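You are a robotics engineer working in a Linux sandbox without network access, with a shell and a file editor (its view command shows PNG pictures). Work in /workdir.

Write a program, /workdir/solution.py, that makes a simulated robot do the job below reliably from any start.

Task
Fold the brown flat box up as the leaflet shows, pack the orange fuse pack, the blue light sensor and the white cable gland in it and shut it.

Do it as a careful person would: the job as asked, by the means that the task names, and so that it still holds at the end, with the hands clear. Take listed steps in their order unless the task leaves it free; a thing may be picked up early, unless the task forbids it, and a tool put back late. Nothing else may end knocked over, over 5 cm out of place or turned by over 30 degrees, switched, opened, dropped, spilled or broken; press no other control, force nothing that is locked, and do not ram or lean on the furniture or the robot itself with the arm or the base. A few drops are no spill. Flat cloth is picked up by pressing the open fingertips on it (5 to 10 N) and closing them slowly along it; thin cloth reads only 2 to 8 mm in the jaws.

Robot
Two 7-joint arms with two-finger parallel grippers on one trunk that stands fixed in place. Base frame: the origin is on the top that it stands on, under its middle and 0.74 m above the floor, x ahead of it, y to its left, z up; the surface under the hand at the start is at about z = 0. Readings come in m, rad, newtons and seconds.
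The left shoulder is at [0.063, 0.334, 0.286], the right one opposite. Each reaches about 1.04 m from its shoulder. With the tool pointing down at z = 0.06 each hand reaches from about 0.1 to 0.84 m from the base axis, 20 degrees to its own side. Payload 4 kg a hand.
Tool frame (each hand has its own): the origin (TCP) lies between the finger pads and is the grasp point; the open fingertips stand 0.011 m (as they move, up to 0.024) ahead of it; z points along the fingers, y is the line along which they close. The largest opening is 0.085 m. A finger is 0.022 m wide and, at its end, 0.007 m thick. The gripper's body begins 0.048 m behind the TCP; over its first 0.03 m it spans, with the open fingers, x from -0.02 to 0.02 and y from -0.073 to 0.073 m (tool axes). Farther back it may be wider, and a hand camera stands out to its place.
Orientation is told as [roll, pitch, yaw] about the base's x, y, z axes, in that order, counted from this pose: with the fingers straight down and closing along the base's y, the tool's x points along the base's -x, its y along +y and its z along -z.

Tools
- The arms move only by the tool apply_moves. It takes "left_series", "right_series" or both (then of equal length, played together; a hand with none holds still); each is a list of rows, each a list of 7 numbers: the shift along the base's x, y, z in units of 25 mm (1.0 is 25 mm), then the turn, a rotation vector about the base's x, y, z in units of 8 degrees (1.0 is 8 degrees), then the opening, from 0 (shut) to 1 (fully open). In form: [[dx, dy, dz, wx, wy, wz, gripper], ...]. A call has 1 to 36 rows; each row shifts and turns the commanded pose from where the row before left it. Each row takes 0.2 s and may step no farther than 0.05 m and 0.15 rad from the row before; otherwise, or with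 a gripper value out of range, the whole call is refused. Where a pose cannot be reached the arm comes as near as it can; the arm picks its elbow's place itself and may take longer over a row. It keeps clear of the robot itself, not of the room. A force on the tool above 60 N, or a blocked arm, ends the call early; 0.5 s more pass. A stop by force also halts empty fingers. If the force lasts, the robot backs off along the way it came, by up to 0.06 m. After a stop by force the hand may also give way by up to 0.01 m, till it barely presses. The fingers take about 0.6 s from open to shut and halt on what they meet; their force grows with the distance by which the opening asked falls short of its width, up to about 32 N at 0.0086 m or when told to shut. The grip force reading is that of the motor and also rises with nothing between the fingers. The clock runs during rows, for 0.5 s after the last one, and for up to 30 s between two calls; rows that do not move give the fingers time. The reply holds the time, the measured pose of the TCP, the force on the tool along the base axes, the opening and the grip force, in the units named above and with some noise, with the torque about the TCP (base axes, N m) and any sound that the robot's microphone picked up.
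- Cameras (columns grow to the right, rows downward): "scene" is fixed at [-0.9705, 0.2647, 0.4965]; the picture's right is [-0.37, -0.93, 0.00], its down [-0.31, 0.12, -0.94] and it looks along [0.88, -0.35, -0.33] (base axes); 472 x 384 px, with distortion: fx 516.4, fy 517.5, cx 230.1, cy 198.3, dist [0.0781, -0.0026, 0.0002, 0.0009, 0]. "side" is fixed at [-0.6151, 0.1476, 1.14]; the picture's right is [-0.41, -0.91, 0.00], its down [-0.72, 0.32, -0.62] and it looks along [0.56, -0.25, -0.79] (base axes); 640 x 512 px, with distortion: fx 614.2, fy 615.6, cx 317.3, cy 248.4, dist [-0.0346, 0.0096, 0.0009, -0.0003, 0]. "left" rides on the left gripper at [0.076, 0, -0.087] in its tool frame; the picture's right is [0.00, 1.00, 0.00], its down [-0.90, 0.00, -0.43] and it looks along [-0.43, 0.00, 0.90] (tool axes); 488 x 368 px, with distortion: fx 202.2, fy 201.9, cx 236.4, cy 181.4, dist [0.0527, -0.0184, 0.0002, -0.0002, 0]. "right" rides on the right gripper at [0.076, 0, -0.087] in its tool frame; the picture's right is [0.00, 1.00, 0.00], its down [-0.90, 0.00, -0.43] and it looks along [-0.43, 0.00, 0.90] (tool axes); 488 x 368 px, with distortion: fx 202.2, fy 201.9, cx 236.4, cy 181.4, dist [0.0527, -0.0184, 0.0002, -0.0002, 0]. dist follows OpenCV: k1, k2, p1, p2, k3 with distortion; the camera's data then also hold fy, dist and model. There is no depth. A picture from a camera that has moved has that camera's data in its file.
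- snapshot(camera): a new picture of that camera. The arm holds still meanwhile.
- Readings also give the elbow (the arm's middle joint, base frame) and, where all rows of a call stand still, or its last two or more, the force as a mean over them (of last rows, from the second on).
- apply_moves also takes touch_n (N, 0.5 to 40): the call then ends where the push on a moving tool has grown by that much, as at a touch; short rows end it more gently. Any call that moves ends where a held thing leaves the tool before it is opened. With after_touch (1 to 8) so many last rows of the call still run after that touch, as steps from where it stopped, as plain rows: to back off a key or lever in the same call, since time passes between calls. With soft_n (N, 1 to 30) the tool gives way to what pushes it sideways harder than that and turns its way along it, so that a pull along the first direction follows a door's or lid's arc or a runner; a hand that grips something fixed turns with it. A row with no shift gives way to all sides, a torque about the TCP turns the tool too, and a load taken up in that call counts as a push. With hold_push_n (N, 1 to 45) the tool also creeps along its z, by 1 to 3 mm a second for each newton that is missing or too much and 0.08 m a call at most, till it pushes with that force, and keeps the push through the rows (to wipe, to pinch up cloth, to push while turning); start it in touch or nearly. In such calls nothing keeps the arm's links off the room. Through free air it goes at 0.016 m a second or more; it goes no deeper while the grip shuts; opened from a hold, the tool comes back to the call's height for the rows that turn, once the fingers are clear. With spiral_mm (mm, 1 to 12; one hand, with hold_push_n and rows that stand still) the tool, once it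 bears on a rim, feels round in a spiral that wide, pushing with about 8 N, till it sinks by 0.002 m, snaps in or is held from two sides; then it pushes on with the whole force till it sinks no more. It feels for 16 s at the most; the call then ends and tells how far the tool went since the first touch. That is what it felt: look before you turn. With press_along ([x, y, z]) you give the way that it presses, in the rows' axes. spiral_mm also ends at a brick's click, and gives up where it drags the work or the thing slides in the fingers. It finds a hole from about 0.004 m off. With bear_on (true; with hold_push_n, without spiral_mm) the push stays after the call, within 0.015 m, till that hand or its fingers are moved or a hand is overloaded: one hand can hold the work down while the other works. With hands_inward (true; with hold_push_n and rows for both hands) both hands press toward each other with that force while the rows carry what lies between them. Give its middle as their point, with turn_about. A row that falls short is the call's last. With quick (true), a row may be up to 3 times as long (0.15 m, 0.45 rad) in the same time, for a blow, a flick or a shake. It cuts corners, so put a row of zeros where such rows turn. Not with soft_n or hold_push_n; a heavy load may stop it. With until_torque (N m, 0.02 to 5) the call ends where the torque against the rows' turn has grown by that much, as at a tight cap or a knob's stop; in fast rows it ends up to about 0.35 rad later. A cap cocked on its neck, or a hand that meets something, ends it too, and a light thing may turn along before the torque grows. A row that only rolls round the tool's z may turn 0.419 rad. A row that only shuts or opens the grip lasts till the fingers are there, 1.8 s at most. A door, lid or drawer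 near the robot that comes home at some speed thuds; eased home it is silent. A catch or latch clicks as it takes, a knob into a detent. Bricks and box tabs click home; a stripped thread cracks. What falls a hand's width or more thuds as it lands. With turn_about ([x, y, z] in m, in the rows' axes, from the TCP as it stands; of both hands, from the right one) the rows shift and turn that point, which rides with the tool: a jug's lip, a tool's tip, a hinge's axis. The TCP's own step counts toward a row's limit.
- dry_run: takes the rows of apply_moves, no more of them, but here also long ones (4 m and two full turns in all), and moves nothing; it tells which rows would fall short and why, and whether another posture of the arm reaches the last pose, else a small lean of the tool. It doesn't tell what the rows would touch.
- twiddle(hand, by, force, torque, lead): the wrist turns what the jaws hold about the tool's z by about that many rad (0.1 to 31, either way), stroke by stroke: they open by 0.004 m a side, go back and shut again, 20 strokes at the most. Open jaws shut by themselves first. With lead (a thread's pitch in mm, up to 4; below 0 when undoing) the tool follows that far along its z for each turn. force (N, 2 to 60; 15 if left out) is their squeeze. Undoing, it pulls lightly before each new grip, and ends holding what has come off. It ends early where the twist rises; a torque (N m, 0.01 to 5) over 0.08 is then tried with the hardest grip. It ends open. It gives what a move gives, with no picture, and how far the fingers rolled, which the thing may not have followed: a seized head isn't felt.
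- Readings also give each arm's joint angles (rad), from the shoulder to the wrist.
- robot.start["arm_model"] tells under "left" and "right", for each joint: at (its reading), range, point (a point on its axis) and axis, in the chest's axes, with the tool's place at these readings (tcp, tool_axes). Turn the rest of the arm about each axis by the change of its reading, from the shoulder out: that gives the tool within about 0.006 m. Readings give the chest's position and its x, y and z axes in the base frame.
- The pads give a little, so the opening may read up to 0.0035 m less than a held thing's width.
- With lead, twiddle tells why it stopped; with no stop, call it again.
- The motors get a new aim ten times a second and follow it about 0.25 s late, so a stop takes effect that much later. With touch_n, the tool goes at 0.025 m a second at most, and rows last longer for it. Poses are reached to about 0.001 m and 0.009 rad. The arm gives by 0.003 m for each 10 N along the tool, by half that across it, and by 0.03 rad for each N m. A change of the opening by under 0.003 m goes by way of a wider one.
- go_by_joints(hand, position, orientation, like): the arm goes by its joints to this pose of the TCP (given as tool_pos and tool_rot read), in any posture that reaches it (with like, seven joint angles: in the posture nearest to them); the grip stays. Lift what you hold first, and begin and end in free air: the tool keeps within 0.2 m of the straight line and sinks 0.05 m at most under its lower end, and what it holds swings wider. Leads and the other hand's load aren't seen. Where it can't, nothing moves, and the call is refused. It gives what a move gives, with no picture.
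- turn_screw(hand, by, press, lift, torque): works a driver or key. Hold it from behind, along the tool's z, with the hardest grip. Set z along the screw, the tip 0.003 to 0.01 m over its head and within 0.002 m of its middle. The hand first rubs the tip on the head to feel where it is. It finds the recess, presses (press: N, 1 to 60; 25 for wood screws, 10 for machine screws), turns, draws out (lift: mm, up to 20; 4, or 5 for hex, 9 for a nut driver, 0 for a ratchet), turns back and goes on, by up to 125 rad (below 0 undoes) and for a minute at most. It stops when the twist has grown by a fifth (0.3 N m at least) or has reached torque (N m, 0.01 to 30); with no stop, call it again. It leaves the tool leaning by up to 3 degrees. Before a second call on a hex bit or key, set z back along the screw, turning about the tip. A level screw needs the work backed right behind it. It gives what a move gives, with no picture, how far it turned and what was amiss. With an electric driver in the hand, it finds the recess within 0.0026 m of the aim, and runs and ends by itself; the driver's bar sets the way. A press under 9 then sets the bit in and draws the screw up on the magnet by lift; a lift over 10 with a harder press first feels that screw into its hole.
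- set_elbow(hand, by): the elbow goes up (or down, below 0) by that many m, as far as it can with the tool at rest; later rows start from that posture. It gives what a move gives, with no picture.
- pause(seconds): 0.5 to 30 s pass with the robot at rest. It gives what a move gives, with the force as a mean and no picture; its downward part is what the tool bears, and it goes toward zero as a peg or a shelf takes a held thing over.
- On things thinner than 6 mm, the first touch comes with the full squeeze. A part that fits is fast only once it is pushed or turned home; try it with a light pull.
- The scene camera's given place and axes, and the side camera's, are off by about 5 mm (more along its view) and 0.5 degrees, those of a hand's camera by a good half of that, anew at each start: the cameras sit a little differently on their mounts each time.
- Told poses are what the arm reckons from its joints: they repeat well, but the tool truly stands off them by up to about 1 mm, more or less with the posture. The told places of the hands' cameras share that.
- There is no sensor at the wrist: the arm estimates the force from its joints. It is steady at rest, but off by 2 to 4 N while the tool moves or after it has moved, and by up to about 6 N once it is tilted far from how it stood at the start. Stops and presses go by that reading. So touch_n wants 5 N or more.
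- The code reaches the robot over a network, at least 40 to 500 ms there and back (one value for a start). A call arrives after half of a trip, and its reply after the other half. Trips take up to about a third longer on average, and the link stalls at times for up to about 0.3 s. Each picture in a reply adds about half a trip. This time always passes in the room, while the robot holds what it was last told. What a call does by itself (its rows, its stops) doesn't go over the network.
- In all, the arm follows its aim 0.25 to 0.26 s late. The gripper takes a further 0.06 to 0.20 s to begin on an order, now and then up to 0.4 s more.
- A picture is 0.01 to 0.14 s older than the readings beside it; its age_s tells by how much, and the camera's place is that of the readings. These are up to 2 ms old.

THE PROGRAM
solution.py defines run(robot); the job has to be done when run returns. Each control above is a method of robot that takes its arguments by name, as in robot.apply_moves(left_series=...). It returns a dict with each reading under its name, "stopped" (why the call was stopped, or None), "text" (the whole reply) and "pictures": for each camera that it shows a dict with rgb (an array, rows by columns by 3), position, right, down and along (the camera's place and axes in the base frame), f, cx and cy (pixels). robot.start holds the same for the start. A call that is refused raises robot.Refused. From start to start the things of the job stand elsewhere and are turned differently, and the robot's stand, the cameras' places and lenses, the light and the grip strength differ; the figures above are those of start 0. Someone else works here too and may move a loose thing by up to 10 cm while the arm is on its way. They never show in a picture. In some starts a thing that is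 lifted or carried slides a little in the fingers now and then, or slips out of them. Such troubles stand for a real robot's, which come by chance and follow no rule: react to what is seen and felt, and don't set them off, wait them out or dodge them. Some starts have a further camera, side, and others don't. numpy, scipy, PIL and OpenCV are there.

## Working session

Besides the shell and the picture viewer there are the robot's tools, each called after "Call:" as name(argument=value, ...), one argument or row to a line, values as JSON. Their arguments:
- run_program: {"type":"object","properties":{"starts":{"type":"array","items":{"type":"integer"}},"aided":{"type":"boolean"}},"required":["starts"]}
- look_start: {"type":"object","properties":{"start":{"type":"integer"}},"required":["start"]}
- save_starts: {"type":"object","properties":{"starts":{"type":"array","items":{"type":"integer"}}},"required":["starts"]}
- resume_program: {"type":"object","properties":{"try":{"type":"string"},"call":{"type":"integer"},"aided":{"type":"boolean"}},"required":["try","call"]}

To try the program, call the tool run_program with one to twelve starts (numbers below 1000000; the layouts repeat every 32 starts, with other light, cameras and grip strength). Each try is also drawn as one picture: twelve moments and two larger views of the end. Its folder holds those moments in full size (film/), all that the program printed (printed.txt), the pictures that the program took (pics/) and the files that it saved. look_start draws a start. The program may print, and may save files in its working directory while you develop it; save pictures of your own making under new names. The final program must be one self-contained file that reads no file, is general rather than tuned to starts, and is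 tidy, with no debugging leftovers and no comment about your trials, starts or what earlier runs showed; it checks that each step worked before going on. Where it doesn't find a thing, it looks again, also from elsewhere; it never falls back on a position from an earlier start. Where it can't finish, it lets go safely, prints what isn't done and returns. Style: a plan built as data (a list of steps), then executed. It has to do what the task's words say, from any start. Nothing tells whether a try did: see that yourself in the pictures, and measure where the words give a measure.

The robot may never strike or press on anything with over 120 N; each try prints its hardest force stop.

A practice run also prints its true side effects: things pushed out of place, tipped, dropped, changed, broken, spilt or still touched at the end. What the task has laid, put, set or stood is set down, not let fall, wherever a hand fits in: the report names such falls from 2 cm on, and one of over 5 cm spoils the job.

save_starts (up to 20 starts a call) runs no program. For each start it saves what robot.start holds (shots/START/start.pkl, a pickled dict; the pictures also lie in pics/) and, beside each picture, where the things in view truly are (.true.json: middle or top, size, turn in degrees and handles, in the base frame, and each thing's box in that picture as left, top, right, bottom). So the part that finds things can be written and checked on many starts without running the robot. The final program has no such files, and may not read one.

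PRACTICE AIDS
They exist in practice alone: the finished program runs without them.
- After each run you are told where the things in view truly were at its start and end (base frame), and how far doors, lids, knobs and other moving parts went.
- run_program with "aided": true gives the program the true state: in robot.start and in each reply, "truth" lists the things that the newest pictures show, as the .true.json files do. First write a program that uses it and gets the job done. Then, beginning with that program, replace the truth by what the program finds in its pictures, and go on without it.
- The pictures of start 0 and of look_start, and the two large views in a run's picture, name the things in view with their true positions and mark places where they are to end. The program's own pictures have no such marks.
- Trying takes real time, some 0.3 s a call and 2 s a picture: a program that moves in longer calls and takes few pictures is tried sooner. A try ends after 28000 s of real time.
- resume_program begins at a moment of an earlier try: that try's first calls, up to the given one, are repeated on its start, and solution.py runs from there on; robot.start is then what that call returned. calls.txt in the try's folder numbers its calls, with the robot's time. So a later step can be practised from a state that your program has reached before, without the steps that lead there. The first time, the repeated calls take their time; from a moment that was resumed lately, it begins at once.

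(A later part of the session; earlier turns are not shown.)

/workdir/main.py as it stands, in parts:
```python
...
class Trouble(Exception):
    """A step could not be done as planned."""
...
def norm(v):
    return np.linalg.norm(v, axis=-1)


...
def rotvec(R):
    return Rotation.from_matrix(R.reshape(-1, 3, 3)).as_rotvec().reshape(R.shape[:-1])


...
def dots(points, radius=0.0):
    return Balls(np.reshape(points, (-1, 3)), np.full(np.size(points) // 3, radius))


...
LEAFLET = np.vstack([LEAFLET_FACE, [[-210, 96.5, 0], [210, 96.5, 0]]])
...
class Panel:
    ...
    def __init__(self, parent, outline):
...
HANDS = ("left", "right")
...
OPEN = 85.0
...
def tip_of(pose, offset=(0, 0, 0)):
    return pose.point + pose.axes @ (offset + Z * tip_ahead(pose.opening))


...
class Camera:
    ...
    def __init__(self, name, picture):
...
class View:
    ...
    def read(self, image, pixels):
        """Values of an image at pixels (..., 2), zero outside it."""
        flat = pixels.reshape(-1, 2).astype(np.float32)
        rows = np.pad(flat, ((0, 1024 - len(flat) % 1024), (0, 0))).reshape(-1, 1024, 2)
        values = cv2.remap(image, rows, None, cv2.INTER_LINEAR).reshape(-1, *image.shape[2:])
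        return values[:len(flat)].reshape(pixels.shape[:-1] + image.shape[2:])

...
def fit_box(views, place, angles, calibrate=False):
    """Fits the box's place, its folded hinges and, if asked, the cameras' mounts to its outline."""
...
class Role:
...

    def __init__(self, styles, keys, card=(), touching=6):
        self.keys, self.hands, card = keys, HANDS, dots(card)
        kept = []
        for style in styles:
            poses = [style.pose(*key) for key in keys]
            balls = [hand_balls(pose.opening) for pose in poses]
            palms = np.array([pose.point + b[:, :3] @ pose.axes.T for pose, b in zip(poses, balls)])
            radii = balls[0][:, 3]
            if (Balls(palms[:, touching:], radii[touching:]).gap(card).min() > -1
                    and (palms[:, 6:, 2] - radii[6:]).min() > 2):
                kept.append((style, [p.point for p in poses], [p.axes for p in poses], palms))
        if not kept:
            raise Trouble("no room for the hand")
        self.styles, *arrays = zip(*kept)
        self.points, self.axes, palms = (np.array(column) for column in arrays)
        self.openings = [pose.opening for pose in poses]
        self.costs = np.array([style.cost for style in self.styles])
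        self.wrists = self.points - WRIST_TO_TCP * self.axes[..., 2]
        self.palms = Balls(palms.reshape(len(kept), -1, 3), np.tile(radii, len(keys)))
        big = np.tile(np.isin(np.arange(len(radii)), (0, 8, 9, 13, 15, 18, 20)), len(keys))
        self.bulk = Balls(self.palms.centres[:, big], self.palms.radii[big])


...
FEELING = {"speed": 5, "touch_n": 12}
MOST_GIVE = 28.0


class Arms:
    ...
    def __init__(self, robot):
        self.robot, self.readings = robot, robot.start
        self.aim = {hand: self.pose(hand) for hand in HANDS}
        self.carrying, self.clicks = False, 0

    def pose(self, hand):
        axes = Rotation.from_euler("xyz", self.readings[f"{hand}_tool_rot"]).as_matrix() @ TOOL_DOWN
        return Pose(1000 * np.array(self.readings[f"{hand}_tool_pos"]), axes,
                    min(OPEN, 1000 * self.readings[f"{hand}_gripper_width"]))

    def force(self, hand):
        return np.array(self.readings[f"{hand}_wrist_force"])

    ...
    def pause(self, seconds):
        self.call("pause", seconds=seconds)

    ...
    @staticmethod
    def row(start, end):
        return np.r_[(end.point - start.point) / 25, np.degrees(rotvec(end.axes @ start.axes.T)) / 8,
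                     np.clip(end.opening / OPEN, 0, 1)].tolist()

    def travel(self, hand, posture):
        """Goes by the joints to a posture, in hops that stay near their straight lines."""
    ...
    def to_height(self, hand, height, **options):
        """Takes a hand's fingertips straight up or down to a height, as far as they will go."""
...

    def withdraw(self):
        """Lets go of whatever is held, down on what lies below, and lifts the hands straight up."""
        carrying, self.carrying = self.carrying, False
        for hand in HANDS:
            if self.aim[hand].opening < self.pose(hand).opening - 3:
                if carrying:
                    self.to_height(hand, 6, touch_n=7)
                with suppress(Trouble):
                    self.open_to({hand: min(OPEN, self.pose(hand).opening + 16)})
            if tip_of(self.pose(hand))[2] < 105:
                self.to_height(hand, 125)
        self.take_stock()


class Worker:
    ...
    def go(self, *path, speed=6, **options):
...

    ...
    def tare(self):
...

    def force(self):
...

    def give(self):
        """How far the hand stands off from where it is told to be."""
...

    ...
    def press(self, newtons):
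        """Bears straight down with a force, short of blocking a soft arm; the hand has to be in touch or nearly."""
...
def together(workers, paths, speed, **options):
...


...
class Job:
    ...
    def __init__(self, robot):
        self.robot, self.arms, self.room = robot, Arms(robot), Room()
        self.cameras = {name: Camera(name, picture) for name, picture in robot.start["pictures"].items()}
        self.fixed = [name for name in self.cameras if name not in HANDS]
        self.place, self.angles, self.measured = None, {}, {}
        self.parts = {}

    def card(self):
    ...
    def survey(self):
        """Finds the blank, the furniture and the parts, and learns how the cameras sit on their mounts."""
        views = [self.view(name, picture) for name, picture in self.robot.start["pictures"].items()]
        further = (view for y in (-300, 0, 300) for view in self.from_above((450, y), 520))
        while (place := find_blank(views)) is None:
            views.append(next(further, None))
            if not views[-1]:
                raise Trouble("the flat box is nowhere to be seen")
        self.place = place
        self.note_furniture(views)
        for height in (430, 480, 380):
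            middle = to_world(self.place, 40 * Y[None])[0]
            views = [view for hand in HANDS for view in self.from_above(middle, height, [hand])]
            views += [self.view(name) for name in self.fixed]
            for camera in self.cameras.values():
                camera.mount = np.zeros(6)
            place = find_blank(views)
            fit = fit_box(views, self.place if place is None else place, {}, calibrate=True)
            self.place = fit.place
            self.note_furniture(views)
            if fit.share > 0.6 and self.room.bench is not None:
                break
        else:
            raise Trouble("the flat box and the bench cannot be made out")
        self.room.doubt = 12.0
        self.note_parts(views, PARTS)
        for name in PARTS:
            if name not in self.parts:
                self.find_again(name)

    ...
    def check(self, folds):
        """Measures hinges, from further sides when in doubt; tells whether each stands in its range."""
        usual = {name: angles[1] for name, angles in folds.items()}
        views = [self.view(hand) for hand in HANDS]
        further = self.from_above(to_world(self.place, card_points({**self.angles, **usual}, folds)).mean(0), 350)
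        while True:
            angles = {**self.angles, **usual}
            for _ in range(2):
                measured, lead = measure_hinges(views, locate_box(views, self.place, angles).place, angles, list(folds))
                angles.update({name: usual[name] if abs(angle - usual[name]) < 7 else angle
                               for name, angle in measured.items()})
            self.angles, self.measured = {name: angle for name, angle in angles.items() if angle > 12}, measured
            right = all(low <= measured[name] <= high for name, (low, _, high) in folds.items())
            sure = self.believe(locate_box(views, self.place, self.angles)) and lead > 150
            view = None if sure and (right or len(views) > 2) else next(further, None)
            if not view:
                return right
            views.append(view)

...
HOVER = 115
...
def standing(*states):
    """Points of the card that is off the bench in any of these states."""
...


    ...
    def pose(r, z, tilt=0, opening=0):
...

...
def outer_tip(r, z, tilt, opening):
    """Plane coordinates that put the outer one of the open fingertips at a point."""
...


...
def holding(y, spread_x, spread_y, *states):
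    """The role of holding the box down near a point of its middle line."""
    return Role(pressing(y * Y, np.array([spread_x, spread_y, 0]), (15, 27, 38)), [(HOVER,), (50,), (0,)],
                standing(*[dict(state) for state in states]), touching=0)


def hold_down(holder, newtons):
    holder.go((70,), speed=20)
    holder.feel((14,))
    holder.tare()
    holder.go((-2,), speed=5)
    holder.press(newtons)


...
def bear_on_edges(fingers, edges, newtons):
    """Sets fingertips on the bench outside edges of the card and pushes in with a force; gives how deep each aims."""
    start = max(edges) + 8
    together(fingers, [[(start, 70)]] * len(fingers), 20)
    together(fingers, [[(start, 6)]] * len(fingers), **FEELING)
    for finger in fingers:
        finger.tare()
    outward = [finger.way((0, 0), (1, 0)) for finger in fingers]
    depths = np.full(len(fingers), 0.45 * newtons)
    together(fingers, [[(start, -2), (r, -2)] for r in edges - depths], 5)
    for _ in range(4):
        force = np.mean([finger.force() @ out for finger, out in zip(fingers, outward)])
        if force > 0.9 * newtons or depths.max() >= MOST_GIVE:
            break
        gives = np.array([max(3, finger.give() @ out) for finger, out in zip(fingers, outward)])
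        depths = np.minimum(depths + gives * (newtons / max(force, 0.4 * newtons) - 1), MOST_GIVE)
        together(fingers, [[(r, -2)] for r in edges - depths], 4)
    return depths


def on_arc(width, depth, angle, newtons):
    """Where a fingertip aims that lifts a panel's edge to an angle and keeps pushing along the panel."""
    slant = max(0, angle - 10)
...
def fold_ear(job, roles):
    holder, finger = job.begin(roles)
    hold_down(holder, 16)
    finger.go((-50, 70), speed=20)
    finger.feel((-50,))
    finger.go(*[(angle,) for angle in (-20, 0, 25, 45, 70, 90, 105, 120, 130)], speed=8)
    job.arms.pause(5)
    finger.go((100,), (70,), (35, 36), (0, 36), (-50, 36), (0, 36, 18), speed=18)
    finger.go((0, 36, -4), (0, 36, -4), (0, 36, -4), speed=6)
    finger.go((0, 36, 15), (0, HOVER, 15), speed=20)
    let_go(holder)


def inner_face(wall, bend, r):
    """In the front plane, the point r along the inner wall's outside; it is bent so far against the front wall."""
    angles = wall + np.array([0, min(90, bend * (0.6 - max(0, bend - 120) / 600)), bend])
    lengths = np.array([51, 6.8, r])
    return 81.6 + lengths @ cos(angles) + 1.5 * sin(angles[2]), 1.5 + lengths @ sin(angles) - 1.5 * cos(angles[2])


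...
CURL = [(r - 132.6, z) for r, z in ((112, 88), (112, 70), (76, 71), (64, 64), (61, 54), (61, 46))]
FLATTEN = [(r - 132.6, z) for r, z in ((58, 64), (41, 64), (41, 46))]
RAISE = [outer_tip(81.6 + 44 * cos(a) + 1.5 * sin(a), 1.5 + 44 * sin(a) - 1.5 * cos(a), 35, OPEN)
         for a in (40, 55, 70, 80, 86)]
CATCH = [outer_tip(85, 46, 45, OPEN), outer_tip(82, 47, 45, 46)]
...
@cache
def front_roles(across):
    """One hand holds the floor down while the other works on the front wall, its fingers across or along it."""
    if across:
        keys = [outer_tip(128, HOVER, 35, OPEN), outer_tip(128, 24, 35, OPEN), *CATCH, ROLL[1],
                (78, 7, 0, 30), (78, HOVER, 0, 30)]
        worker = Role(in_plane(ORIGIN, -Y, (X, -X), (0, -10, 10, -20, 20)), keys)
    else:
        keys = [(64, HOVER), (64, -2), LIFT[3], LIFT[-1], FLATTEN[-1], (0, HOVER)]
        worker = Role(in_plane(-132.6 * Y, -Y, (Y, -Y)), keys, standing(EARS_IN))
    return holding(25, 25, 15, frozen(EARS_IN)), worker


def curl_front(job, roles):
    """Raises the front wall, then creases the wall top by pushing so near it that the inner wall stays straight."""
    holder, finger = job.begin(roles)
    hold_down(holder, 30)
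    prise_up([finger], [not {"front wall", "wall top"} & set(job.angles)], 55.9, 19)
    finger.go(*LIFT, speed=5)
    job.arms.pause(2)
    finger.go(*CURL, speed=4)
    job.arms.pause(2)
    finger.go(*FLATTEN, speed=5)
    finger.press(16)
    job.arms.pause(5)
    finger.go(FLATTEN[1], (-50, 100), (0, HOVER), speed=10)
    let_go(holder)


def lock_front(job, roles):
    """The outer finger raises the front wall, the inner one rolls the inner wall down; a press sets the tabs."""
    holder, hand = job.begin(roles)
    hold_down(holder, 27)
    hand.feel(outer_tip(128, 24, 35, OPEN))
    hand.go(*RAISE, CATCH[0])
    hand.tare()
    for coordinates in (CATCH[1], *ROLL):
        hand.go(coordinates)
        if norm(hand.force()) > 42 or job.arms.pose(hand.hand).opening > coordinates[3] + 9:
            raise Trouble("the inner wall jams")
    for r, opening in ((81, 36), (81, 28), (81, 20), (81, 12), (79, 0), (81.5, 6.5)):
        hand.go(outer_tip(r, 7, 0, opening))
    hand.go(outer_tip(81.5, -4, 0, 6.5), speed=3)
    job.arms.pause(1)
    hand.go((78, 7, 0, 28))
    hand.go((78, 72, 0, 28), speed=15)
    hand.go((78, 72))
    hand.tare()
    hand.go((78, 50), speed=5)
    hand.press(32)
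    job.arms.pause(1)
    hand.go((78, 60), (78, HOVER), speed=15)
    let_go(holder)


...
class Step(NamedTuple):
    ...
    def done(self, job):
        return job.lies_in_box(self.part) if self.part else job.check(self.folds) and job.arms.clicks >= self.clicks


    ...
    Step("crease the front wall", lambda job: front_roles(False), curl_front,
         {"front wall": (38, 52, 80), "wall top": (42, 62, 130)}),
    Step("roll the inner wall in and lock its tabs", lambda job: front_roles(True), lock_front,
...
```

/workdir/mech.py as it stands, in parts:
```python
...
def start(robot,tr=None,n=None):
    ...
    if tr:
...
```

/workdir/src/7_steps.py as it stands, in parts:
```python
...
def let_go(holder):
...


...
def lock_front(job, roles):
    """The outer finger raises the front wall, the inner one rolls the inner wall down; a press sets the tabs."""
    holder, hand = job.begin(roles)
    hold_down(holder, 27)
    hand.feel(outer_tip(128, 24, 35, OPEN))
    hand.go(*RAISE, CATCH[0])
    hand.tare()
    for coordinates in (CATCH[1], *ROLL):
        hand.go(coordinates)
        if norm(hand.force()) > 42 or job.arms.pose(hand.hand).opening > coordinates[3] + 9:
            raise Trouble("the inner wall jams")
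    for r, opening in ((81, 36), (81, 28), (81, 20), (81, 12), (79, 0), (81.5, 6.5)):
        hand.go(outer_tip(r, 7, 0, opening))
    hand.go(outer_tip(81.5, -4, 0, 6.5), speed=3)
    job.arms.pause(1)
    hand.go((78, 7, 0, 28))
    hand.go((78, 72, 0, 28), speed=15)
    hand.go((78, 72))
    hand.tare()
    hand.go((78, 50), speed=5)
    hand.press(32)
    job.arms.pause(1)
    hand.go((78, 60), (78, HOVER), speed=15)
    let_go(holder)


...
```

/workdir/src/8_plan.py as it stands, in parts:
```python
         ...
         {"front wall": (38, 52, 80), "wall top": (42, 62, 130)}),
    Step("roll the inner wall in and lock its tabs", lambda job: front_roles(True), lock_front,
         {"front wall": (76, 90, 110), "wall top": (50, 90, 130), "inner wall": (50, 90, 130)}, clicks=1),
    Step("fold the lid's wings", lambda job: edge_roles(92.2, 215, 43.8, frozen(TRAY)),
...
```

```bash
cd /workdir && cat src/3_vision.py
```

```text
# ---------------------------------------------------------------- seeing

class Camera:
    """What is learnt about one camera: its colour cast and how it really sits on its mount."""

    def __init__(self, name, picture):
        self.on_hand = name in HANDS
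        self.mount = np.zeros(6)
        self.mount_doubt = np.repeat([3.0, 0.3] if self.on_hand else [6.0, 0.5], 3)
        rgb = picture["rgb"] + 4.0
        warmth, bright = np.log(rgb[..., 0] / rgb[..., 2]), rgb.mean(2)
        self.cast = np.median(warmth[(bright > 50) & (bright < 200) & (np.abs(warmth) < 0.27)])


class View:
    """A picture with its geometry, its colours and the places in it that the robot may cover."""

    def __init__(self, camera, picture, robot_balls):
        self.camera = camera
        self.told = 1000 * np.array(picture["position"]), np.array([picture[k] for k in ("right", "down", "along")])
        self.focal = np.array([picture["f"], picture.get("fy", picture["f"])])
        self.centre = np.array([picture["cx"], picture["cy"]])
        self.dist = np.array(picture.get("dist", np.zeros(5)), float)
        self.rgb = picture["rgb"].astype(np.float32) + 4
        soft = cv2.GaussianBlur(self.rgb, (0, 0), 0.7)
        self.warmth = np.log(soft[..., 0] / soft[..., 2]) - np.float32(camera.cast)
        self.shade = np.log(soft.mean(2))
        self.robot = self.mask(*robot_balls)
        self.clear = (~self.robot).astype(np.float32)
        brown = np.clip((self.warmth - 0.24) / 0.1, -1, 1) * ((self.warmth < 0.95) & (soft[..., 0] > 24))
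        self.card = self.brown = np.where(self.robot, 0, brown).astype(np.float32)

    def frame(self):
        origin, axes = self.told
        mount = self.camera.mount
        return origin + mount[:3] @ axes, cv2.Rodrigues(np.radians(mount[3:]))[0] @ axes

    def project(self, points):
        """Pixels of points; those behind the camera come out far off the picture."""
        origin, axes = self.frame()
        seen = (points - origin) @ axes.T
        x, y = np.moveaxis(seen[..., :2] / np.maximum(seen[..., 2:], 1e-3), -1, 0)
        k1, k2, p1, p2, k3 = self.dist
        r2 = np.minimum(x * x + y * y, 3)
        gain = 1 + r2 * (k1 + r2 * (k2 + r2 * k3))
        bent = np.stack([x * gain + p2 * r2 + 2 * x * (p1 * y + p2 * x) * (r2 < 3),
                         y * gain + p1 * r2 + 2 * y * (p1 * y + p2 * x) * (r2 < 3)], -1)
        return np.clip(np.where(seen[..., 2:] > 1e-3, bent * self.focal + self.centre, -9000), -9000, 9000)

    def rays(self, pixels):
        flat = ((pixels - self.centre) / self.focal).reshape(-1, 1, 2)
        xy = cv2.undistortPoints(flat, np.eye(3), self.dist)[:, 0]
        return unit(np.c_[xy, np.ones(len(xy))]) @ self.frame()[1]

    def on_level(self, pixels, height):
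        """Where pixels' rays meet a level plane."""
        origin, rays = self.frame()[0], self.rays(pixels)
        return origin + rays * (height - origin[2]) / np.minimum(rays[:, 2:], -1e-6)

    def read(self, image, pixels):
        """Values of an image at pixels (..., 2), zero outside it."""
        flat = pixels.reshape(-1, 2).astype(np.float32)
        rows = np.pad(flat, ((0, 1024 - len(flat) % 1024), (0, 0))).reshape(-1, 1024, 2)
        values = cv2.remap(image, rows, None, cv2.INTER_LINEAR).reshape(-1, *image.shape[2:])
        return values[:len(flat)].reshape(pixels.shape[:-1] + image.shape[2:])

    def hull(self, points):
        """The pixels that a convex body covers."""
        origin, axes = self.frame()
        points = np.vstack([points, *[np.linspace(a, b, 9) for a, b in itertools.combinations(points, 2)]])
        points = points[(points - origin) @ axes[2] > 10]
        image = np.zeros(self.shade.shape, np.uint8)
        if len(points) > 2:
            cv2.fillConvexPoly(image, cv2.convexHull(self.project(points).astype(np.int32)), 1)
        return image > 0

    def mask(self, centres, radii):
        """The pixels that balls cover."""
        origin, axes = self.frame()
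        image = np.zeros(self.shade.shape, np.uint8)
        ring = np.radians(np.arange(0, 360, 30))[:, None]
        for centre, radius in zip(centres, radii):
            way, far = unit(centre - origin), norm(centre - origin)
            if far > 1.3 * radius and way @ axes[2] > 0.3:
                across = unit(np.cross(way, axes[0] + 0.01))
                edge = np.cos(ring) * across + np.sin(ring) * np.cross(way, across)
                points = centre + edge * radius / np.sqrt(1 - (radius / far) ** 2)
                cv2.fillConvexPoly(image, cv2.convexHull(self.project(points).astype(np.int32)), 1)
        return image > 0

    def ignore_leaflet(self, place):
        """The drawings on the leaflet are as brown as the box."""
        self.leaflet = np.zeros_like(self.robot)
        if place is not None:
            self.leaflet = self.hull(to_world(place, (LEAFLET - [0, 0, 130]) * 1.06 + [0, 0, 130]))
        self.card = np.where(self.leaflet, np.minimum(self.brown, 0), self.brown)


def climb(score, start, steps, rounds=4, reach=2):
    """Pattern search round a start for the highest score, with ever smaller steps."""
    moves = grid(*[np.arange(-reach, reach + 1)] * len(start)) * steps
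    for k in range(rounds):
        tried = start + moves / 2 ** k
        values = score(tried)
        start = tried[np.argmax(values)]
    return start, values.max()


def find_blank(views):
    """The place of the flat blank, by matching its shape with the brown that lies on the bench."""
    cell, half = 6.0, 1080
    axis = np.arange(-half, half + 1, cell)
    ground = grid(axis, axis, [CARD]).reshape(len(axis), len(axis), 3)
    brown = sum(view.read(view.card, view.project(ground)) for view in views).clip(-1, 1)
    shape = np.zeros((121, 121), np.uint8)
    for panel in PANELS.values():
        cv2.fillConvexPoly(shape, np.round(panel.corners[:, 1::-1] / cell + 60).astype(np.int32), 1)
    shape = cv2.morphologyEx(shape, cv2.MORPH_CLOSE, np.ones((3, 3)))
    pattern = (2.0 * shape - cv2.dilate(shape, np.ones((11, 11)))).astype(np.float32)
    best = (-np.inf,)
    for yaw in np.arange(0, 360, 4.0):
        turned = cv2.warpAffine(pattern, cv2.getRotationMatrix2D((60, 60), yaw, 1), pattern.shape)
        _, value, _, (j, i) = cv2.minMaxLoc(cv2.filter2D(brown, -1, turned, borderType=cv2.BORDER_CONSTANT))
        best = max(best, (value / np.abs(pattern).sum(), axis[i], axis[j], wrap(yaw)))
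    return np.array(best[1:]) if best[0] > 0.3 else None


def find_leaflet(views, box):
    """The place of the leaflet's stand, by its bright face against what is round it."""
    middle = LEAFLET_FACE.mean(0)
    edge, ways = rim(LEAFLET_FACE, 45)
    out = np.cross(ways, unit(np.cross(*np.diff(LEAFLET_FACE[:3], axis=0))))
    inner = middle + (edge - middle) * np.resize([0.35, 0.7, 0.88], len(edge))[:, None]
    papers = []
    for view in views:
        level = np.median(view.shade[(view.shade > np.log(50)) & (np.abs(view.warmth) < 0.2)])
        paper = np.maximum(np.clip((view.shade - level - 0.28) / 0.1, -1, 1), view.card) * view.clear
        for name in PANELS:
            paper[view.hull(to_world(box, PANELS[name].corners))] = -0.5
        papers.append(cv2.GaussianBlur(paper.astype(np.float32), (0, 0), 2))

    def fronts(view, places):
        return ((view.frame()[0][:2] - places[:, :2]) * spin(places[:, 2])[:, :2, 1]).sum(1) < 0.5 * view.frame()[0][2]

    def filled(places):
        probes = to_world(places, np.vstack([inner, edge + 35 * out]))
        weights = np.repeat([1, -0.7], len(edge)) / len(edge)
        return sum(view.read(paper, view.project(probes)) @ weights * fronts(view, places)
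                   for view, paper in zip(views, papers) if not view.camera.on_hand)

    def outlined(places):
        total = 0
        for view in views:
            a, b = (view.project(to_world(places, edge + k * out)) for k in (-5, 7))
            step = np.clip(view.read(view.shade, a) - view.read(view.shade, b), -0.4, 0.4)
            total = total + (step * view.read(view.clear, a) * view.read(view.clear, b)).mean(1) * fronts(view, places)
        return total + 0.2 * filled(places)

    spots = grid(np.arange(-720, 721, 40), np.arange(-720, 721, 40)) + box[:2]
    spots = spots[(norm(spots - box[:2]) > 220) & (norm(spots - box[:2]) < 720)]
    away = np.degrees(np.arctan2(*(spots - box[:2]).T[::-1])) - 90
    places = np.vstack([np.c_[spots, away + offset] for offset in np.arange(-72, 73, 12)])
    starts = [climb(filled, place, [15, 15, 5], 2)[0] for place in places[np.argsort(-filled(places))[:6]]]
    place, value = max((climb(outlined, start, [8, 8, 2.5]) for start in starts), key=lambda found: found[1])
    return place if value > 0.15 else None


def find_bench(views, leaflet, standing):
    """The place of the bench top, from its edges; its back, with the pegboard, lies behind the leaflet."""
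    def contrast(yaw, axis, offsets, span):
        line = grid(offsets, span, [0])[:, [axis, 1 - axis, 2]].reshape(len(offsets), -1, 3) @ spin(-yaw)
        total = 0
        for view in views:
            a, b = (view.project(line + k * spin(yaw)[:, axis]) for k in (-6, 6))
            usable = (view.clear * ~view.leaflet * (view.card < 0)).astype(np.float32)
            step = np.clip(view.read(view.shade, a) - view.read(view.shade, b), -0.2, 0.2)
            total = total + (step * (np.minimum(view.read(usable, a), view.read(usable, b)) > 0.99)).mean(1)
        return total

    def middle(yaw, axis, span):
        on = to_local((0, 0, yaw), standing)[:, axis]
        half = BENCH_HALF[axis]
        offsets = np.arange(on.max() - half - 10, on.min() + half + 11, 4.0)
        if not len(offsets):
            return -np.inf, 0
        value = contrast(yaw, axis, offsets + half, span) - contrast(yaw, axis, offsets - half, span)
        return value.max(), offsets[np.argmax(value)]

    def across(yaw):
        on = to_local((0, 0, yaw), standing)[:, 0]
        return (*middle(yaw, 1, np.linspace(on.min() - 80, on.max() + 250, 60)), yaw)

    yaw = max(across(leaflet[2] + k) for k in np.arange(-30, 31, 1.5))[2]
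    _, y, yaw = max(across(yaw + k) for k in np.arange(-1, 1.1, 0.5))
    value, x = middle(yaw, 0, np.linspace(y - 330, y + 330, 50))
    return np.r_[spin(yaw)[:2, :2] @ [x, y], yaw] if np.isfinite(value) else None


def outline_matches(view, frames, reach):
    """Points on the box's outline against the background, and where the picture shows that outline."""
    origin = view.frame()[0]
    rows = []
    for i, (name, panel) in enumerate(PANELS.items()):
        R, t = frames[name]
        points = panel.rim @ R.T + t
        pixels = view.project(points)
        along = unit(view.project(points + np.cross(panel.outward, Z) @ R.T) - pixels)
        normal = along[:, ::-1] * [1, -1]
        normal *= np.sign(((view.project(points + panel.outward @ R.T) - pixels) * normal).sum(1))[:, None]
        face = np.sign(((view.project(points + R[:, 2]) - pixels) * normal).sum(1))
        flat = panel.rim + np.outer(face, Z) * CARD / 2
        rows.append(np.c_[np.full(len(flat), i), flat, view.project(flat @ R.T + t), normal, panel.on_hinge])
    rows = np.vstack(rows)
    rows = rows[view.read(view.clear, rows[:, 4:6]) > 0.99]
    for k in (2, 5):
        if len(rows):
            rows = rows[cast(origin, view.rays(rows[:, 4:6] + k * rows[:, 6:8]), frames)[0] < 0]
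    if not len(rows):
        return rows, 0
    shifts = np.arange(-reach - 3, reach + 4)
    profile = view.read(view.card, rows[:, None, 4:6] + shifts[:, None] * rows[:, None, 6:8])
    drop = (profile[:, :-6] + profile[:, 1:-5] - profile[:, 5:-1] - profile[:, 6:]) / 4
    best = np.argmax(drop - 0.01 * np.abs(shifts[3:-3]), 1)
    known = (np.abs(profile) > 0).mean(1) > 0.9
    found = drop[np.arange(len(rows)), best] > 0.7
    rows, shift = rows[found], shifts[3:-3][best[found]].astype(float)
    for _ in range(2 * bool(len(rows))):
        line = rows[:, None, 4:6] + (shift[:, None] + np.linspace(-2.5, 2.5, 11))[..., None] * rows[:, None, 6:8]
        colours = view.read(view.rgb, line)
        contrast = colours[:, :1] - colours[:, -1:]
        share = ((colours - colours[:, -1:]) * contrast).sum(2) / ((contrast ** 2).sum(2) + 1)
        shift += np.clip(0.5 * share.clip(0, 1).sum(1) - 2.75, -1.5, 1.5)
    rows[:, 4:6] += shift[:, None] * rows[:, 6:8]
    return rows, (known | found).sum()


class Fit(NamedTuple):
    """The box's place, how many points and what share of its outline were found there, and the doubt in mm."""
    place: np.ndarray
    found: int
    share: float
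    doubt: float


def fit_box(views, place, angles, calibrate=False):
    """Fits the box's place, its folded hinges and, if asked, the cameras' mounts to its outline."""
    cameras = list({id(view.camera): view.camera for view in views}.values()) if calibrate else []
    prior = np.r_[place, list(angles.values()), np.zeros(6 * len(cameras))]
    doubt = np.concatenate([[40, 40, 15], np.full(len(angles), 5.0), *[camera.mount_doubt for camera in cameras]])
    state = np.concatenate([prior[:3 + len(angles)], *[camera.mount for camera in cameras]])

    def apply(values):
        for camera, mount in zip(cameras, values[3 + len(angles):].reshape(-1, 6)):
            camera.mount = mount
        return fold(dict(zip(angles, values[3:])), values[:3])

    def misses(values, matches):
        frames = apply(values).values()
        R, t = (np.array(column) for column in zip(*frames))
        out = []
        for view, (rows, _) in zip(views, matches):
            i = rows[:, 0].astype(int)
            pixels = view.project(np.einsum("nij,nj->ni", R[i], rows[:, 1:4]) + t[i])
            out.append(((pixels - rows[:, 4:6]) * rows[:, 6:8]).sum(1))
        return np.concatenate(out)

    for reach, slack in ((12, 5), (9, 3), (6, 1.5), (4, 1), (3, 0.8)):
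        matches = [outline_matches(view, apply(state), reach) for view in views]
        trust = np.concatenate([np.where(rows[:, 8] > 0, 0.3, 1) * (1 if view.camera.on_hand else 0.15)
                                for view, (rows, _) in zip(views, matches)]) / 4
        miss = misses(state, matches)
        slope = np.array([misses(state + step, matches) - miss for step in 0.01 * np.eye(len(state))]).T / 0.01
        move = np.zeros(len(state))
        for _ in range(3):
            weight = trust / (1 + ((miss + slope @ move) / slack) ** 2)
            stiffness = slope.T @ (weight[:, None] * slope) + np.diag(doubt ** -2.0)
            move = np.linalg.solve(stiffness, (prior - state) / doubt ** 2 - slope.T @ (weight * miss))
        state = state + move
    found = (np.abs(misses(state, matches)) < 2).sum()
    spread = np.sqrt(np.diag(np.linalg.inv(stiffness))[:3]) * [1, 1, 3]
    return Fit(state[:3], found, found / max(20, sum(count for _, count in matches)), spread.max())


def seek_box(views, place, angles):
    """The likeliest place of the box within a good hand's width of where it was."""
    frames, inside = fold(angles), card_points(angles)[::3]
    around = grid(np.arange(-200, 201, 16), np.arange(-240, 381, 16), [0])
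    near = norm(around[:, None, :2] - inside[None, :, :2]).min(1)
    around = around[near < 60]
    probes = []
    for view in views:
        origin = to_local(place, view.frame()[0])
        bare = around[cast(origin, unit(around - origin), frames)[0] < 0][::2]
        weights = np.r_[np.full(len(inside), 1 / len(inside)), np.full(len(bare), -1 / max(1, len(bare)))]
        probes.append((np.vstack([inside, bare]), weights))

    def score(places):
        return sum(view.read(view.card, view.project(to_world(places, points))) @ weights
                   for view, (points, weights) in zip(views, probes))

    places = place + grid(np.arange(-120, 121, 20), np.arange(-120, 121, 20), np.arange(-30, 31, 10))
    return climb(score, places[np.argmax(score(places))], [8, 8, 4], 3)[0]


def locate_box(views, place, angles):
    """Fits the box at the place where it was, or at one nearby that the pictures bear out much better."""
    fit = fit_box(views, place, angles)
    if fit.share < 0.75 or fit.doubt > 1.5:
        other = fit_box(views, seek_box(views, place, angles), angles)
        if other.found > 1.2 * fit.found + 10 and other.share > fit.share - 0.05:
            return other
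    return fit


def measure_hinges(views, place, angles, names):
    """The angles of some hinges that best explain the outline and the shading, and their lead over others."""
    moving = [n for n in PANELS if any(n in branch(name) for name in names)]
    coarse = grid(*[np.linspace(0, 126, 8 if len(names) > 1 else 22)] * len(names))
    swept = to_world(place, np.vstack([card_points({**angles, **dict(zip(names, tried))}, moving)[::5]
                                       for tried in grid(*[(0, 45, 90, 126)] * len(names))]))
    sights = []
    for view in views:
        corners = view.project(swept)
        low = np.maximum(corners.min(0) - 12, 0)
        high = np.minimum(corners.max(0) + 12, view.shade.shape[::-1])
        step = max(1.0, np.sqrt(np.prod(np.maximum(high - low, 0)) / 6000))
        pixels = grid(np.arange(low[0], high[0], step), np.arange(low[1], high[1], step))
        pixels = pixels[np.abs(view.read(view.card, pixels)) > 0.5]
        if len(pixels):
            origin, rays = view.frame()[0], view.rays(pixels)
            behind = cast(origin, rays, fold(angles, place), [n for n in PANELS if n not in moving])
            sights.append((origin, rays, *behind, view.read(view.card, pixels) > 0, view.read(view.shade, pixels), step))

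    def cost(tried):
        frames, total = fold({**angles, **dict(zip(names, tried))}, place), 0
        for origin, rays, behind, far, brown, shade, step in sights:
            label, depth = cast(origin, rays, frames, moving)
            label = np.where(depth < far, label, behind)
            both = brown & (label >= 0)
            mean = np.bincount(label[both], shade[both]) / np.maximum(np.bincount(label[both]), 1)
            uneven = np.minimum(((shade[both] - mean[label[both]]) / 0.35) ** 2, 1).sum()
            total += ((brown != (label >= 0)).sum() + 0.7 * uneven) * step ** 2
        return total

    def costs(tried):
        return np.array([cost(row) for row in tried])

    rough = costs(coarse)
    best, least = max((climb(lambda tried: -costs(tried), start, 9, 3, 1) for start in coarse[np.argsort(rough)[:3]]),
                      key=lambda found: found[1])
    others = np.abs(np.cumsum(coarse - best, 1)[:, -2:]).max(1) > 25
    return dict(zip(names, best)), rough[others].min() + least


class Find(NamedTuple):
    place: np.ndarray
    doubt: float


def part_pixels(view, name):
    """The pixels that may belong to a part, and a measure by which it stands out from what is round it."""
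    if "blue" in name:
        return (view.warmth < -0.3) & (view.shade > np.log(24)), -view.warmth
    if "orange" in name:
        return (view.warmth > 0.86) & (view.rgb[..., 0] > 48), view.warmth
    blue = cv2.GaussianBlur(view.rgb[..., 2], (0, 0), 0.7)
    ground = np.maximum(cv2.medianBlur(blue.clip(0, 255).astype(np.uint8), 61), 0.9 * np.median(blue[~view.robot]))
    return (blue > 1.25 * ground) & (np.abs(view.warmth - 0.03) < 0.2), np.log(blue) - np.minimum(view.warmth + 0.2, 0) * 9


def find_part(view, name):
    """The places at which a view shows something of a part's colour and size."""
    length, width, height = PARTS[name].size
    maybe, strength = part_pixels(view, name)
    maybe = cv2.morphologyEx((maybe & ~view.leaflet).astype(np.uint8), cv2.MORPH_CLOSE, np.ones((3, 3)))
    finds = []
    for contour in cv2.findContours(maybe, cv2.RETR_EXTERNAL, cv2.CHAIN_APPROX_NONE)[0]:
        hull = cv2.convexHull(contour)
        pixels = hull[:, 0].astype(float)
        if cv2.contourArea(hull) < 20 or view.rays(pixels)[:, 2].max() > -0.35:
            continue
        blob = cv2.fillConvexPoly(np.zeros_like(maybe), hull, 1)
        ring = cv2.dilate(blob, np.ones((11, 11))) > cv2.dilate(blob, np.ones((5, 5)))
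        blob = blob > 0
        if np.percentile(strength[blob], 65) < np.percentile(strength[ring], 80) + 0.28 or view.robot[blob].mean() > 0.4:
            continue
        centre, sides, yaw = cv2.minAreaRect(view.on_level(pixels, height / 2)[:, :2].astype(np.float32))
        yaw += 90 * (sides[1] > sides[0])
        sight = to_local((*centre, yaw), view.frame()[0]) - Z * height / 2
        pixel = norm(sight) ** 2 / sight[2] / view.focal[0]
        smear = height * np.abs(sight[:2]) / sight[2]
        excess = np.array([max(sides), min(sides)]) + pixel - (length, width)
        slack = 0.2 * np.array([length, width]) + 3 + pixel
        whole = (pixels > 1).all() and (pixels < np.array(maybe.shape[::-1]) - 2).all()
        if whole and (excess > -slack - [0, max(0, 0.8 * width - height)]).all() and (excess < smear.max() + slack).all():
            doubt = pixel + 0.15 * norm(smear) + 0.3 * norm(excess - smear) + 20 * view.robot[blob].mean()
            finds.append(Find(np.array([*centre, yaw]), doubt))
    return finds
```

```bash
cd /workdir && cp main.py main_057.py && python - <<'EOF'
import re
def sub(path, old, new):
    s=open(path).read(); assert s.count(old)==1,(path,old,s.count(old)); open(path,'w').write(s.replace(old,new))
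R='src/5_robot.py'; J='src/6_job.py'; S='src/7_steps.py'; P='src/8_plan.py'; L='src/4_planner.py'
sub(R,'''MOST_GIVE = 28.0
''','''MOST_GIVE = 28.0
NOTCHES = 24
''')
sub(R,'''        self.carrying, self.clicks = False, 0
''','''        self.carrying, self.holder, self.clicks = False, None, 0
''')
sub(R,'''    def row(start, end):
        return np.r_[(end.point - start.point) / 25, np.degrees(rotvec(end.axes @ start.axes.T)) / 8,
                     np.clip(end.opening / OPEN, 0, 1)].tolist()
''','''    def row(start, end):
        """The opening goes by whole notches, since the gripper takes a smaller change by way of a wider opening."""
        return np.r_[(end.point - start.point) / 25, np.degrees(rotvec(end.axes @ start.axes.T)) / 8,
                     np.round(np.clip(end.opening / OPEN, 0, 1) * NOTCHES) / NOTCHES].tolist()
''')
sub(R,'''        """Lets go of whatever is held, down on what lies below, and lifts the hands straight up."""
        carrying, self.carrying = self.carrying, False
        for hand in HANDS:
''','''        """Sets down whatever is held and lifts the hands straight up, last the one that holds the box down."""
        carrying, self.carrying = self.carrying, False
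        for hand in sorted(HANDS, key=lambda hand: hand == self.holder):
''')
sub(L,'''    def __init__(self, styles, keys, card=(), touching=6):
        self.keys, self.hands, card = keys, HANDS, dots(card)
''','''    def __init__(self, styles, keys, card=(), touching=6, margin=0.0):
        self.keys, self.hands, card = keys, HANDS, dots(card, margin)
''')
sub(J,'''        self.place, self.angles, self.measured = None, {}, {}
        self.parts = {}
''','''        self.place, self.angles, self.parts = None, {}, {}
''')
sub(J,'''        further = (view for y in (-300, 0, 300)''','''        for hand in HANDS:
            self.arms.to_height(hand, max(tip_of(self.arms.pose(hand))[2], LEAFLET[:, 2].max() + 70))
        further = (view for y in (-300, 0, 300)''')
sub(J,'''            angles = {**self.angles, **usual}
            for _ in range(2):
''','''            angles = {**self.angles, **usual}
            if fit_box(views, self.place, self.angles).found > 1.15 * fit_box(views, self.place, angles).found + 10:
                angles = dict(self.angles)
            for _ in range(2):
''')
sub(J,'''            self.angles, self.measured = {name: angle for name, angle in angles.items() if angle > 12}, measured
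''','''            self.angles = {name: angle for name, angle in angles.items() if angle > 12}
''')
sub(S,'''                standing(*[dict(state) for state in states]), touching=0)
''','''                standing(*[dict(state) for state in states]), touching=0, margin=4)
''')
sub(S,'''def hold_down(holder, newtons):
''','''def hold_down(holder, newtons):
    holder.arms.holder = holder.hand
''')
sub(S,'''    """Sets fingertips on the bench outside edges of the card and pushes in with a force; gives how deep each aims."""
''','''    """Sets fingertips on the bench outside edges of the card and pushes in with a force; gives how deep each aims.

    Each finger's frame is moved to where it feels its edge.
    """
''')
sub(S,'''        together(fingers, [[(r, -2)] for r in edges - depths], 4)
    return depths
''','''        together(fingers, [[(r, -2)] for r in edges - depths], 4)
    offsets = np.clip([finger.give() @ out for finger, out in zip(fingers, outward)] - depths, -10, 10)
    for finger, offset, out in zip(fingers, offsets, outward):
        finger.place = finger.place + offset * out
    return depths + offsets
''')
s=open(S).read()
a=s.index('def inner_face'); b=s.index('LIFT = ')
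s=s[:a]+s[b:]
a=s.index('CATCH = '); b=s.index('@cache\ndef front_roles')
s=s[:a]+'''CATCH = outer_tip(85, 46, 45, OPEN)
ROLL = [outer_tip(*tip) for tip in ((82, 47, 45, 42), (81, 42, 35, 42), (81, 38, 22, 42), (81, 32, 14, 42), (81, 26, 8, 42),
                                    (81, 19, 0, 35), (86, 12, -8, 35), (84, 12, -5, 25), (82, 12, -2, 18), (81, 12, 0, 11))]


'''+s[b:]
open(S,'w').write(s)
sub(S,'''((58, 64), (41, 64), (41, 46))]''','''((58, 64), (41, 64), (41, 46), (36, 38))]''')
sub(S,'''outer_tip(128, 24, 35, OPEN), *CATCH, ROLL[1],
                (78, 7, 0, 30), (78, HOVER, 0, 30)]''','''outer_tip(128, 24, 35, OPEN), CATCH, ROLL[0], ROLL[2], ROLL[6],
                (78, HOVER, 0, 30)]''')
sub(S,'''    finger.press(16)
    job.arms.pause(5)
    finger.go(FLATTEN[1]''','''    job.arms.pause(5)
    finger.go(FLATTEN[1]''')
sub(S,'''    hand.go(*RAISE, CATCH[0])
    hand.tare()
    for coordinates in (CATCH[1], *ROLL):
        hand.go(coordinates)
        if norm(hand.force()) > 42 or job.arms.pose(hand.hand).opening > coordinates[3] + 9:
            raise Trouble("the inner wall jams")
    for r, opening in ((81, 36), (81, 28), (81, 20), (81, 12), (79, 0), (81.5, 6.5)):
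        hand.go(outer_tip(r, 7, 0, opening))
    hand.go(outer_tip(81.5, -4, 0, 6.5), speed=3)
''','''    hand.go(*RAISE, CATCH)
    hand.tare()
    for k, coordinates in enumerate(ROLL):
        hand.go(coordinates)
        if norm(hand.force()) > 42 or job.arms.pose(hand.hand).opening > coordinates[3] + 9:
            hand.go(*ROLL[k::-1], CATCH)
            raise Trouble("the inner wall jams")
    hand.go(outer_tip(79, 12, 0, 0))
    hand.go(outer_tip(81.5, 12, 0, 7))
    hand.go(outer_tip(81.5, -4, 0, 7), speed=3)
''')
sub(P,'''job.check(self.folds) and job.arms.clicks >= self.clicks''','''job.arms.clicks >= self.clicks and job.check(self.folds)''')
sub(P,'''"wall top": (42, 62, 130)''','''"wall top": (42, 76, 130)''')
EOF
grep -hE "hinges" runs/057_start*/log.txt | grep -E "'fw'|be'" | cut -c1-120 | awk '{printf "%s; ", $0} END {print ""}' | sed 's/  hinges //g; s/ lead [0-9-]*//g; s/[{}()'"'"':]//g' | cut -c1-3000; cat ep.py | head -40
```

```text
lbe 103, 89.3; lbe 103, 89.3; rbe 85, 86.1; rbe 85, 86.1; rbe 87, 86.1; rbe 87, 86.1; fw 52, 51.2, wt 79, 56.0; fw 50, 51.2, wt 81, 56.0; fw 54, 51.9, wt 14, 56.0, iw 76, 30.7; fw 54, 51.9, wt 11, 56.0, iw 76, 30.7; fw 54, 51.9, wt 18, 56.0, iw 70, 30.7; fw 54, 51.9, wt 14, 56.0, iw 76, 30.7; fw 54, 52.1, wt 32, 38.5, iw 56, 49.9; fw 54, 52.1, wt 14, 38.5, iw 74, 49.9; fw 54, 52.1, wt 14, 38.5, iw 74, 49.9; fw 54, 52.1, wt 18, 38.5, iw 70, 49.9; fw 90, 89.4, wt 56, 90.1, iw 97, 89.1; fw 90, 89.4, wt 56, 90.1, iw 97, 89.1; fw 90, 89.4, wt 74, 90.1, iw 83, 89.1; fw 90, 89.4, wt 56, 90.1, iw 97, 89.1; lbe 88, 90.4; lbe 88, 90.4; rbe 93, 88.4; rbe 93, 88.4; rbe 93, 88.4; rbe 93, 88.4; rbe 88, 88.4; rbe 88, 88.4; fw 47, 50.4, wt 76, 56.7; fw 54, 50.4, wt 122, 56.7; fw 90, 89.4, wt 74, 89.1, iw 83, 90.1; fw 90, 89.4, wt 74, 89.1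, iw 83, 90.1; lbe 88, 89.6; lbe 88, 89.6; rbe 93, 86.3; rbe 93, 86.3; fw 52, 51.5, wt 76, 56.5; fw 52, 51.5, wt 76, 56.5; fw 52, 51.8, wt 65, 56.5, iw 11, 22.8; fw 52, 51.8, wt 65, 56.5, iw 11, 22.8; fw 52, 51.8, wt 56, 56.5, iw 22, 22.8; fw 52, 51.8, wt 65, 56.5, iw 14, 22.8; fw 88, 49.8, wt 142, 56.9, iw -2, 38.2; fw 90, 49.8, wt 130, 56.9, iw 9, 38.2; fw 90, 49.8, wt 124, 56.9, iw 14, 38.2; fw 90, 49.8, wt 126, 56.9, iw 11, 38.2; fw 99, 47.7, wt 133, 57.0, iw 7, 38.3; fw 104, 47.7, wt 88, 57.0, iw 52, 38.3; fw 54, 50.6, wt 34, 56.9, iw 122, 55.6; fw 54, 50.6, wt 34, 56.9, iw 119, 55.6; fw 54, 50.6, wt 27, 56.9, iw 79, 55.6; fw 54, 50.6, wt 27, 56.9, iw 79, 55.6; fw 112, 52.2, wt 38, 45.7, iw 68, 55.6; fw 112, 52.2, wt 65, 45.7, iw 38, 55.6; fw 108, 52.2, wt 63, 45.7, iw 47, 55.6; fw 101, 52.2, wt 74, 45.7, iw 40, 55.6; fw 88, 52.2, wt 20, 45.7, iw 72, 55.6; fw 88, 52.2, wt 20, 45.7, iw 76, 55.6; lbe 86, 85.8; lbe 86, 85.8; rbe 91, 89.6; rbe 91, 89.6; fw 54, 51.9, wt 79, 56.0; fw 52, 51.9, wt 79, 56.0; fw 54, 51.8, wt 14, 45.7, iw 61, 27.5; fw 52, 51.8, wt 25, 45.7, iw 52, 27.5; fw 52, 51.8, wt 54, 45.7, iw 20, 27.5; fw 54, 51.8, wt 16, 45.7, iw 58, 27.5; fw 50, 51.9, wt 58, 47.1, iw 18, 27.8; fw 50, 51.9, wt 56, 47.1, iw 20, 27.8; fw 50, 51.9, wt 54, 47.1, iw 22, 27.8; fw 50, 51.9, wt 56, 47.1, iw 20, 27.8; fw 90, 89.4, wt 27, 88.6, iw 106, 90.6; fw 90, 89.4, wt 27, 88.6, iw 106, 90.6; fw 99, 89.4, wt 50, 88.6, iw 94, 90.6; fw 90, 89.4, wt 74, 88.6, iw 72, 90.6; fw 99, 89.4, wt 50, 88.6, iw 94, 90.6; fw 99, 89.4, wt 47, 88.6, iw 97, 90.6; fw 88, 89.4, wt 68, 86.7, iw 81, 92.5; fw 88, 89.4, wt 68, 86.7, iw 81, 92.5; lbe 91, 91.0; lbe 91, 91.0; rbe -16, -12.2; rbe -16, -12.2; rbe 4, -12.2; rbe 4, -12.2; rbe 4, -12.2; rbe 4, -12.2; rbe -16, -12.2; rbe -16, -12.2; rbe 4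, -12.2; rbe 4, -12.2; rbe 4, -12.2; rbe 4, -12.2; rbe -2, -12.2; rbe -2, -12.2; rbe 4, -12.2; rbe 4, -12.2; rbe 4, -12.2; rbe 4, -12.2; rbe -16, -12.2; rbe -16, -12.2; rbe 5, -12.2; rbe 5, -12.2; rbe 4, -12.2; rbe 4, -12.2; rbe 87, 87.2; rbe 87, 87.2; fw -2, -0.0, wt 16, 11.8; fw -2, -0.0, wt 16, 11.8; fw 0, -0.0, wt 14, 11.8; fw -2, -0.0, wt 16, 11.8; fw 50, 51.
from ev import *
import time
for run in sys.argv[1:]:
    c=Rec(run); c.calibrate(); stat={n:[0,0,[]] for n in PARTS}; t0=time.time()
    for r in c.R:
        if r['carrying']: continue
        v=c.view(r)
        for n in PARTS:
            fs=[f for f in find_part(v,n) if c.job.room.inside(f.place)>0]
            t=pl(r['truth'][n]) if n in r['truth'] else ROOMS[c.layout]['parts'][n]
            good=False
            for f in fs:
                e=df(f.place,t); e[2]=wrap(2*e[2])/2
                if norm(e[:2])>25: print('  FALSE',run,r['call'],r['name'],n,e,'doubt',round(f.doubt,1),'px',v.project(f.place[None]*[1,1,0]+Z*9)[0], n in r['fresh'])
                else:
                    good=True; loc=to_local(t,f.place*[1,1,0]); stat[n][2].append([f.doubt,abs(abs(loc[0])-6*(n[0]=='b')),abs(loc[1]),abs(e[2])])
                    if 'shift_part<'==r['why'][:11] and norm(v.project(t[None]*[1,1,0])[0]-[236,190])<45: print('  close',r['call'],n,loc[:2],round(e[2],1),'doubt',round(f.doubt,1))
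            px=v.project(to_world(t,grid((-30,30),(-20,20),(10,))))
            if v.read(v.clear,px).min()>0.99:
                stat[n][0]+=1; stat[n][1]+=good
                if not good and r['step']!='shut the lid' and n in r['fresh'] and (v.frame()[0][2]/norm(v.frame()[0]-t*[1,1,0]))>0.45: print('  missed',r['call'],r['name'],n,px.mean(0),'dist',round(norm(v.frame()[0]-t*[1,1,0])))
    for n in PARTS: print(run,n,stat[n][:2],np.percentile(stat[n][2],[50,90,100],axis=0).T.round(1).tolist())
    print('time/view',(time.time()-t0)/len(c.R))
```

```bash
cd /workdir && python - <<'EOF'
def sub(path, old, new):
    s=open(path).read(); assert s.count(old)==1,(path,old,s.count(old)); open(path,'w').write(s.replace(old,new))
S='src/7_steps.py'; P='src/8_plan.py'
sub(P,'''lock_front,
         {"front wall": (76, 90, 110), "wall top": (50, 90, 130), "inner wall": (50, 90, 130)}, clicks=1),''','''lock_front,
         {"front wall": (76, 90, 110)}, clicks=2),''')
sub(S,'''    hand.go((78, 60), (78, HOVER), speed=15)
    let_go(holder)
''','''    hand.go((78, 60), (78, HOVER), speed=15)
    let_go(holder)
''')
sub(S,'''    hand.go(outer_tip(81.5, -4, 0, 7), speed=3)
    job.arms.pause(1)
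''','''    hand.go(outer_tip(81.5, -4, 0, 7), speed=3)
    job.arms.pause(1)
''')
EOF
./build; cat ev.py; sed -i "s/'shift_part<'==r\['why'\]\[:11\]/'reach_for<'==r['why'][:10]/" ep.py; python ep.py 057_start22 2>&1 | tail -40
```

```text
"""offline replay of recorded views"""
import sys,pickle,glob,numpy as np,cv2
from PIL import Image
import main; from main import *
np.set_printoptions(precision=1,suppress=True,linewidth=220)
ROOMS=pickle.load(open('/workdir/rooms.pkl','rb'))
def pl(t): return np.array([1000*t['centre'][0],1000*t['centre'][1],t['yaw']])
def df(a,b): e=a-b; e[2]=wrap(e[2]); return e
class Rec:
    def __init__(s,run):
        s.dir=run if run.startswith('/') else '/workdir/runs/'+run
        s.R=pickle.load(open(s.dir+'/views.pkl','rb')); s.layout=int(s.dir.split('start')[-1].split('_')[0])%32
        s.job=j=Job.__new__(Job); j.arms=Arms.__new__(Arms); j.room=Room(); j.parts={}; j.angles={}; j.place=None
        j.cameras={r['name']:Camera(r['name'],s.pic(r)) for r in s.R if r['call']==0}; j.fixed=[n for n in j.cameras if n not in HANDS]
        j.room.leaflet,j.room.bench=ROOMS[s.layout]['leaflet'],ROOMS[s.layout]['bench']
    def path(s,r):
        fs=sorted(glob.glob(f"{s.dir}/pics/*_{r['name']}.png"),key=lambda f:int(f.split('/')[-1].split('_')[0])); rs=[x['call'] for x in s.R if x['name']==r['name']]
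        return fs[len(fs)-len(rs)+rs.index(r['call'])]
    def pic(s,r): return {**r['picture'],'rgb':np.array(Image.open(s.path(r)).convert('RGB'))}
    def view(s,r):
        s.job.arms.readings=r['readings']; s.job.arms.carrying=r['carrying']
        v=Job.view(s.job,r['name'],s.pic(r)); v.rec=r; return v
    def calibrate(s):
        vs=[s.view(r) for r in s.R if r['step']=='survey' and r['call']>0]
        f=fit_box(vs,find_blank(vs),{},calibrate=True); return f
    def groups(s):
        out=[]
        for r in s.R:
            if r['call']==0: continue
            if out and r['call']==out[-1][-1]['call']+1 and r['step']==out[-1][-1]['step']: out[-1].append(r)
            else: out.append([r])
        return out
def tangles(r): return {n:r['truth'][n]['now'] for n in PANELS if n in r['truth'] and 'now' in r['truth'][n]}
def mosaic(ims,cols,name='/workdir/pics/s.png',sc=1):
    ims=[cv2.resize(i,(int(488*sc),int(368*sc))) if sc else i for i in ims]
    while len(ims)%cols: ims.append(np.zeros_like(ims[0]))
    Image.fromarray(np.vstack([np.hstack(ims[i:i+cols]) for i in range(0,len(ims),cols)]).clip(0,255).astype(np.uint8)).save(name)
  close 733 blue light sensor [-3.2  1.8] -0.6 doubt 3.2
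  FALSE 057_start22 784 right white cable gland [-42.2  62.9 -77.4] doubt 17.6 px [150.1 207.2] True
  FALSE 057_start22 785 left orange fuse pack [  3.5 -28.3   1.2] doubt 18.7 px [265.4 206.5] True
  FALSE 057_start22 785 left blue light sensor [ -8.6 -26.4   0.8] doubt 20.7 px [207.9 205.1] True
  FALSE 057_start22 785 left white cable gland [-45.   18.9 -88.2] doubt 16.1 px [207.5 204.7] True
057_start22 orange fuse pack [53, 44] [[4.7, 7.3, 23.9], [1.9, 2.6, 8.6], [0.8, 1.9, 4.6], [0.3, 0.9, 89.8]]
057_start22 blue light sensor [62, 57] [[4.3, 12.7, 20.5], [0.8, 2.3, 10.8], [2.9, 3.3, 9.0], [0.7, 1.8, 89.8]]
057_start22 white cable gland [55, 50] [[3.0, 19.6, 23.7], [2.1, 11.4, 20.3], [1.0, 2.6, 7.3], [1.0, 12.4, 39.2]]
time/view 0.03121482071123625
```

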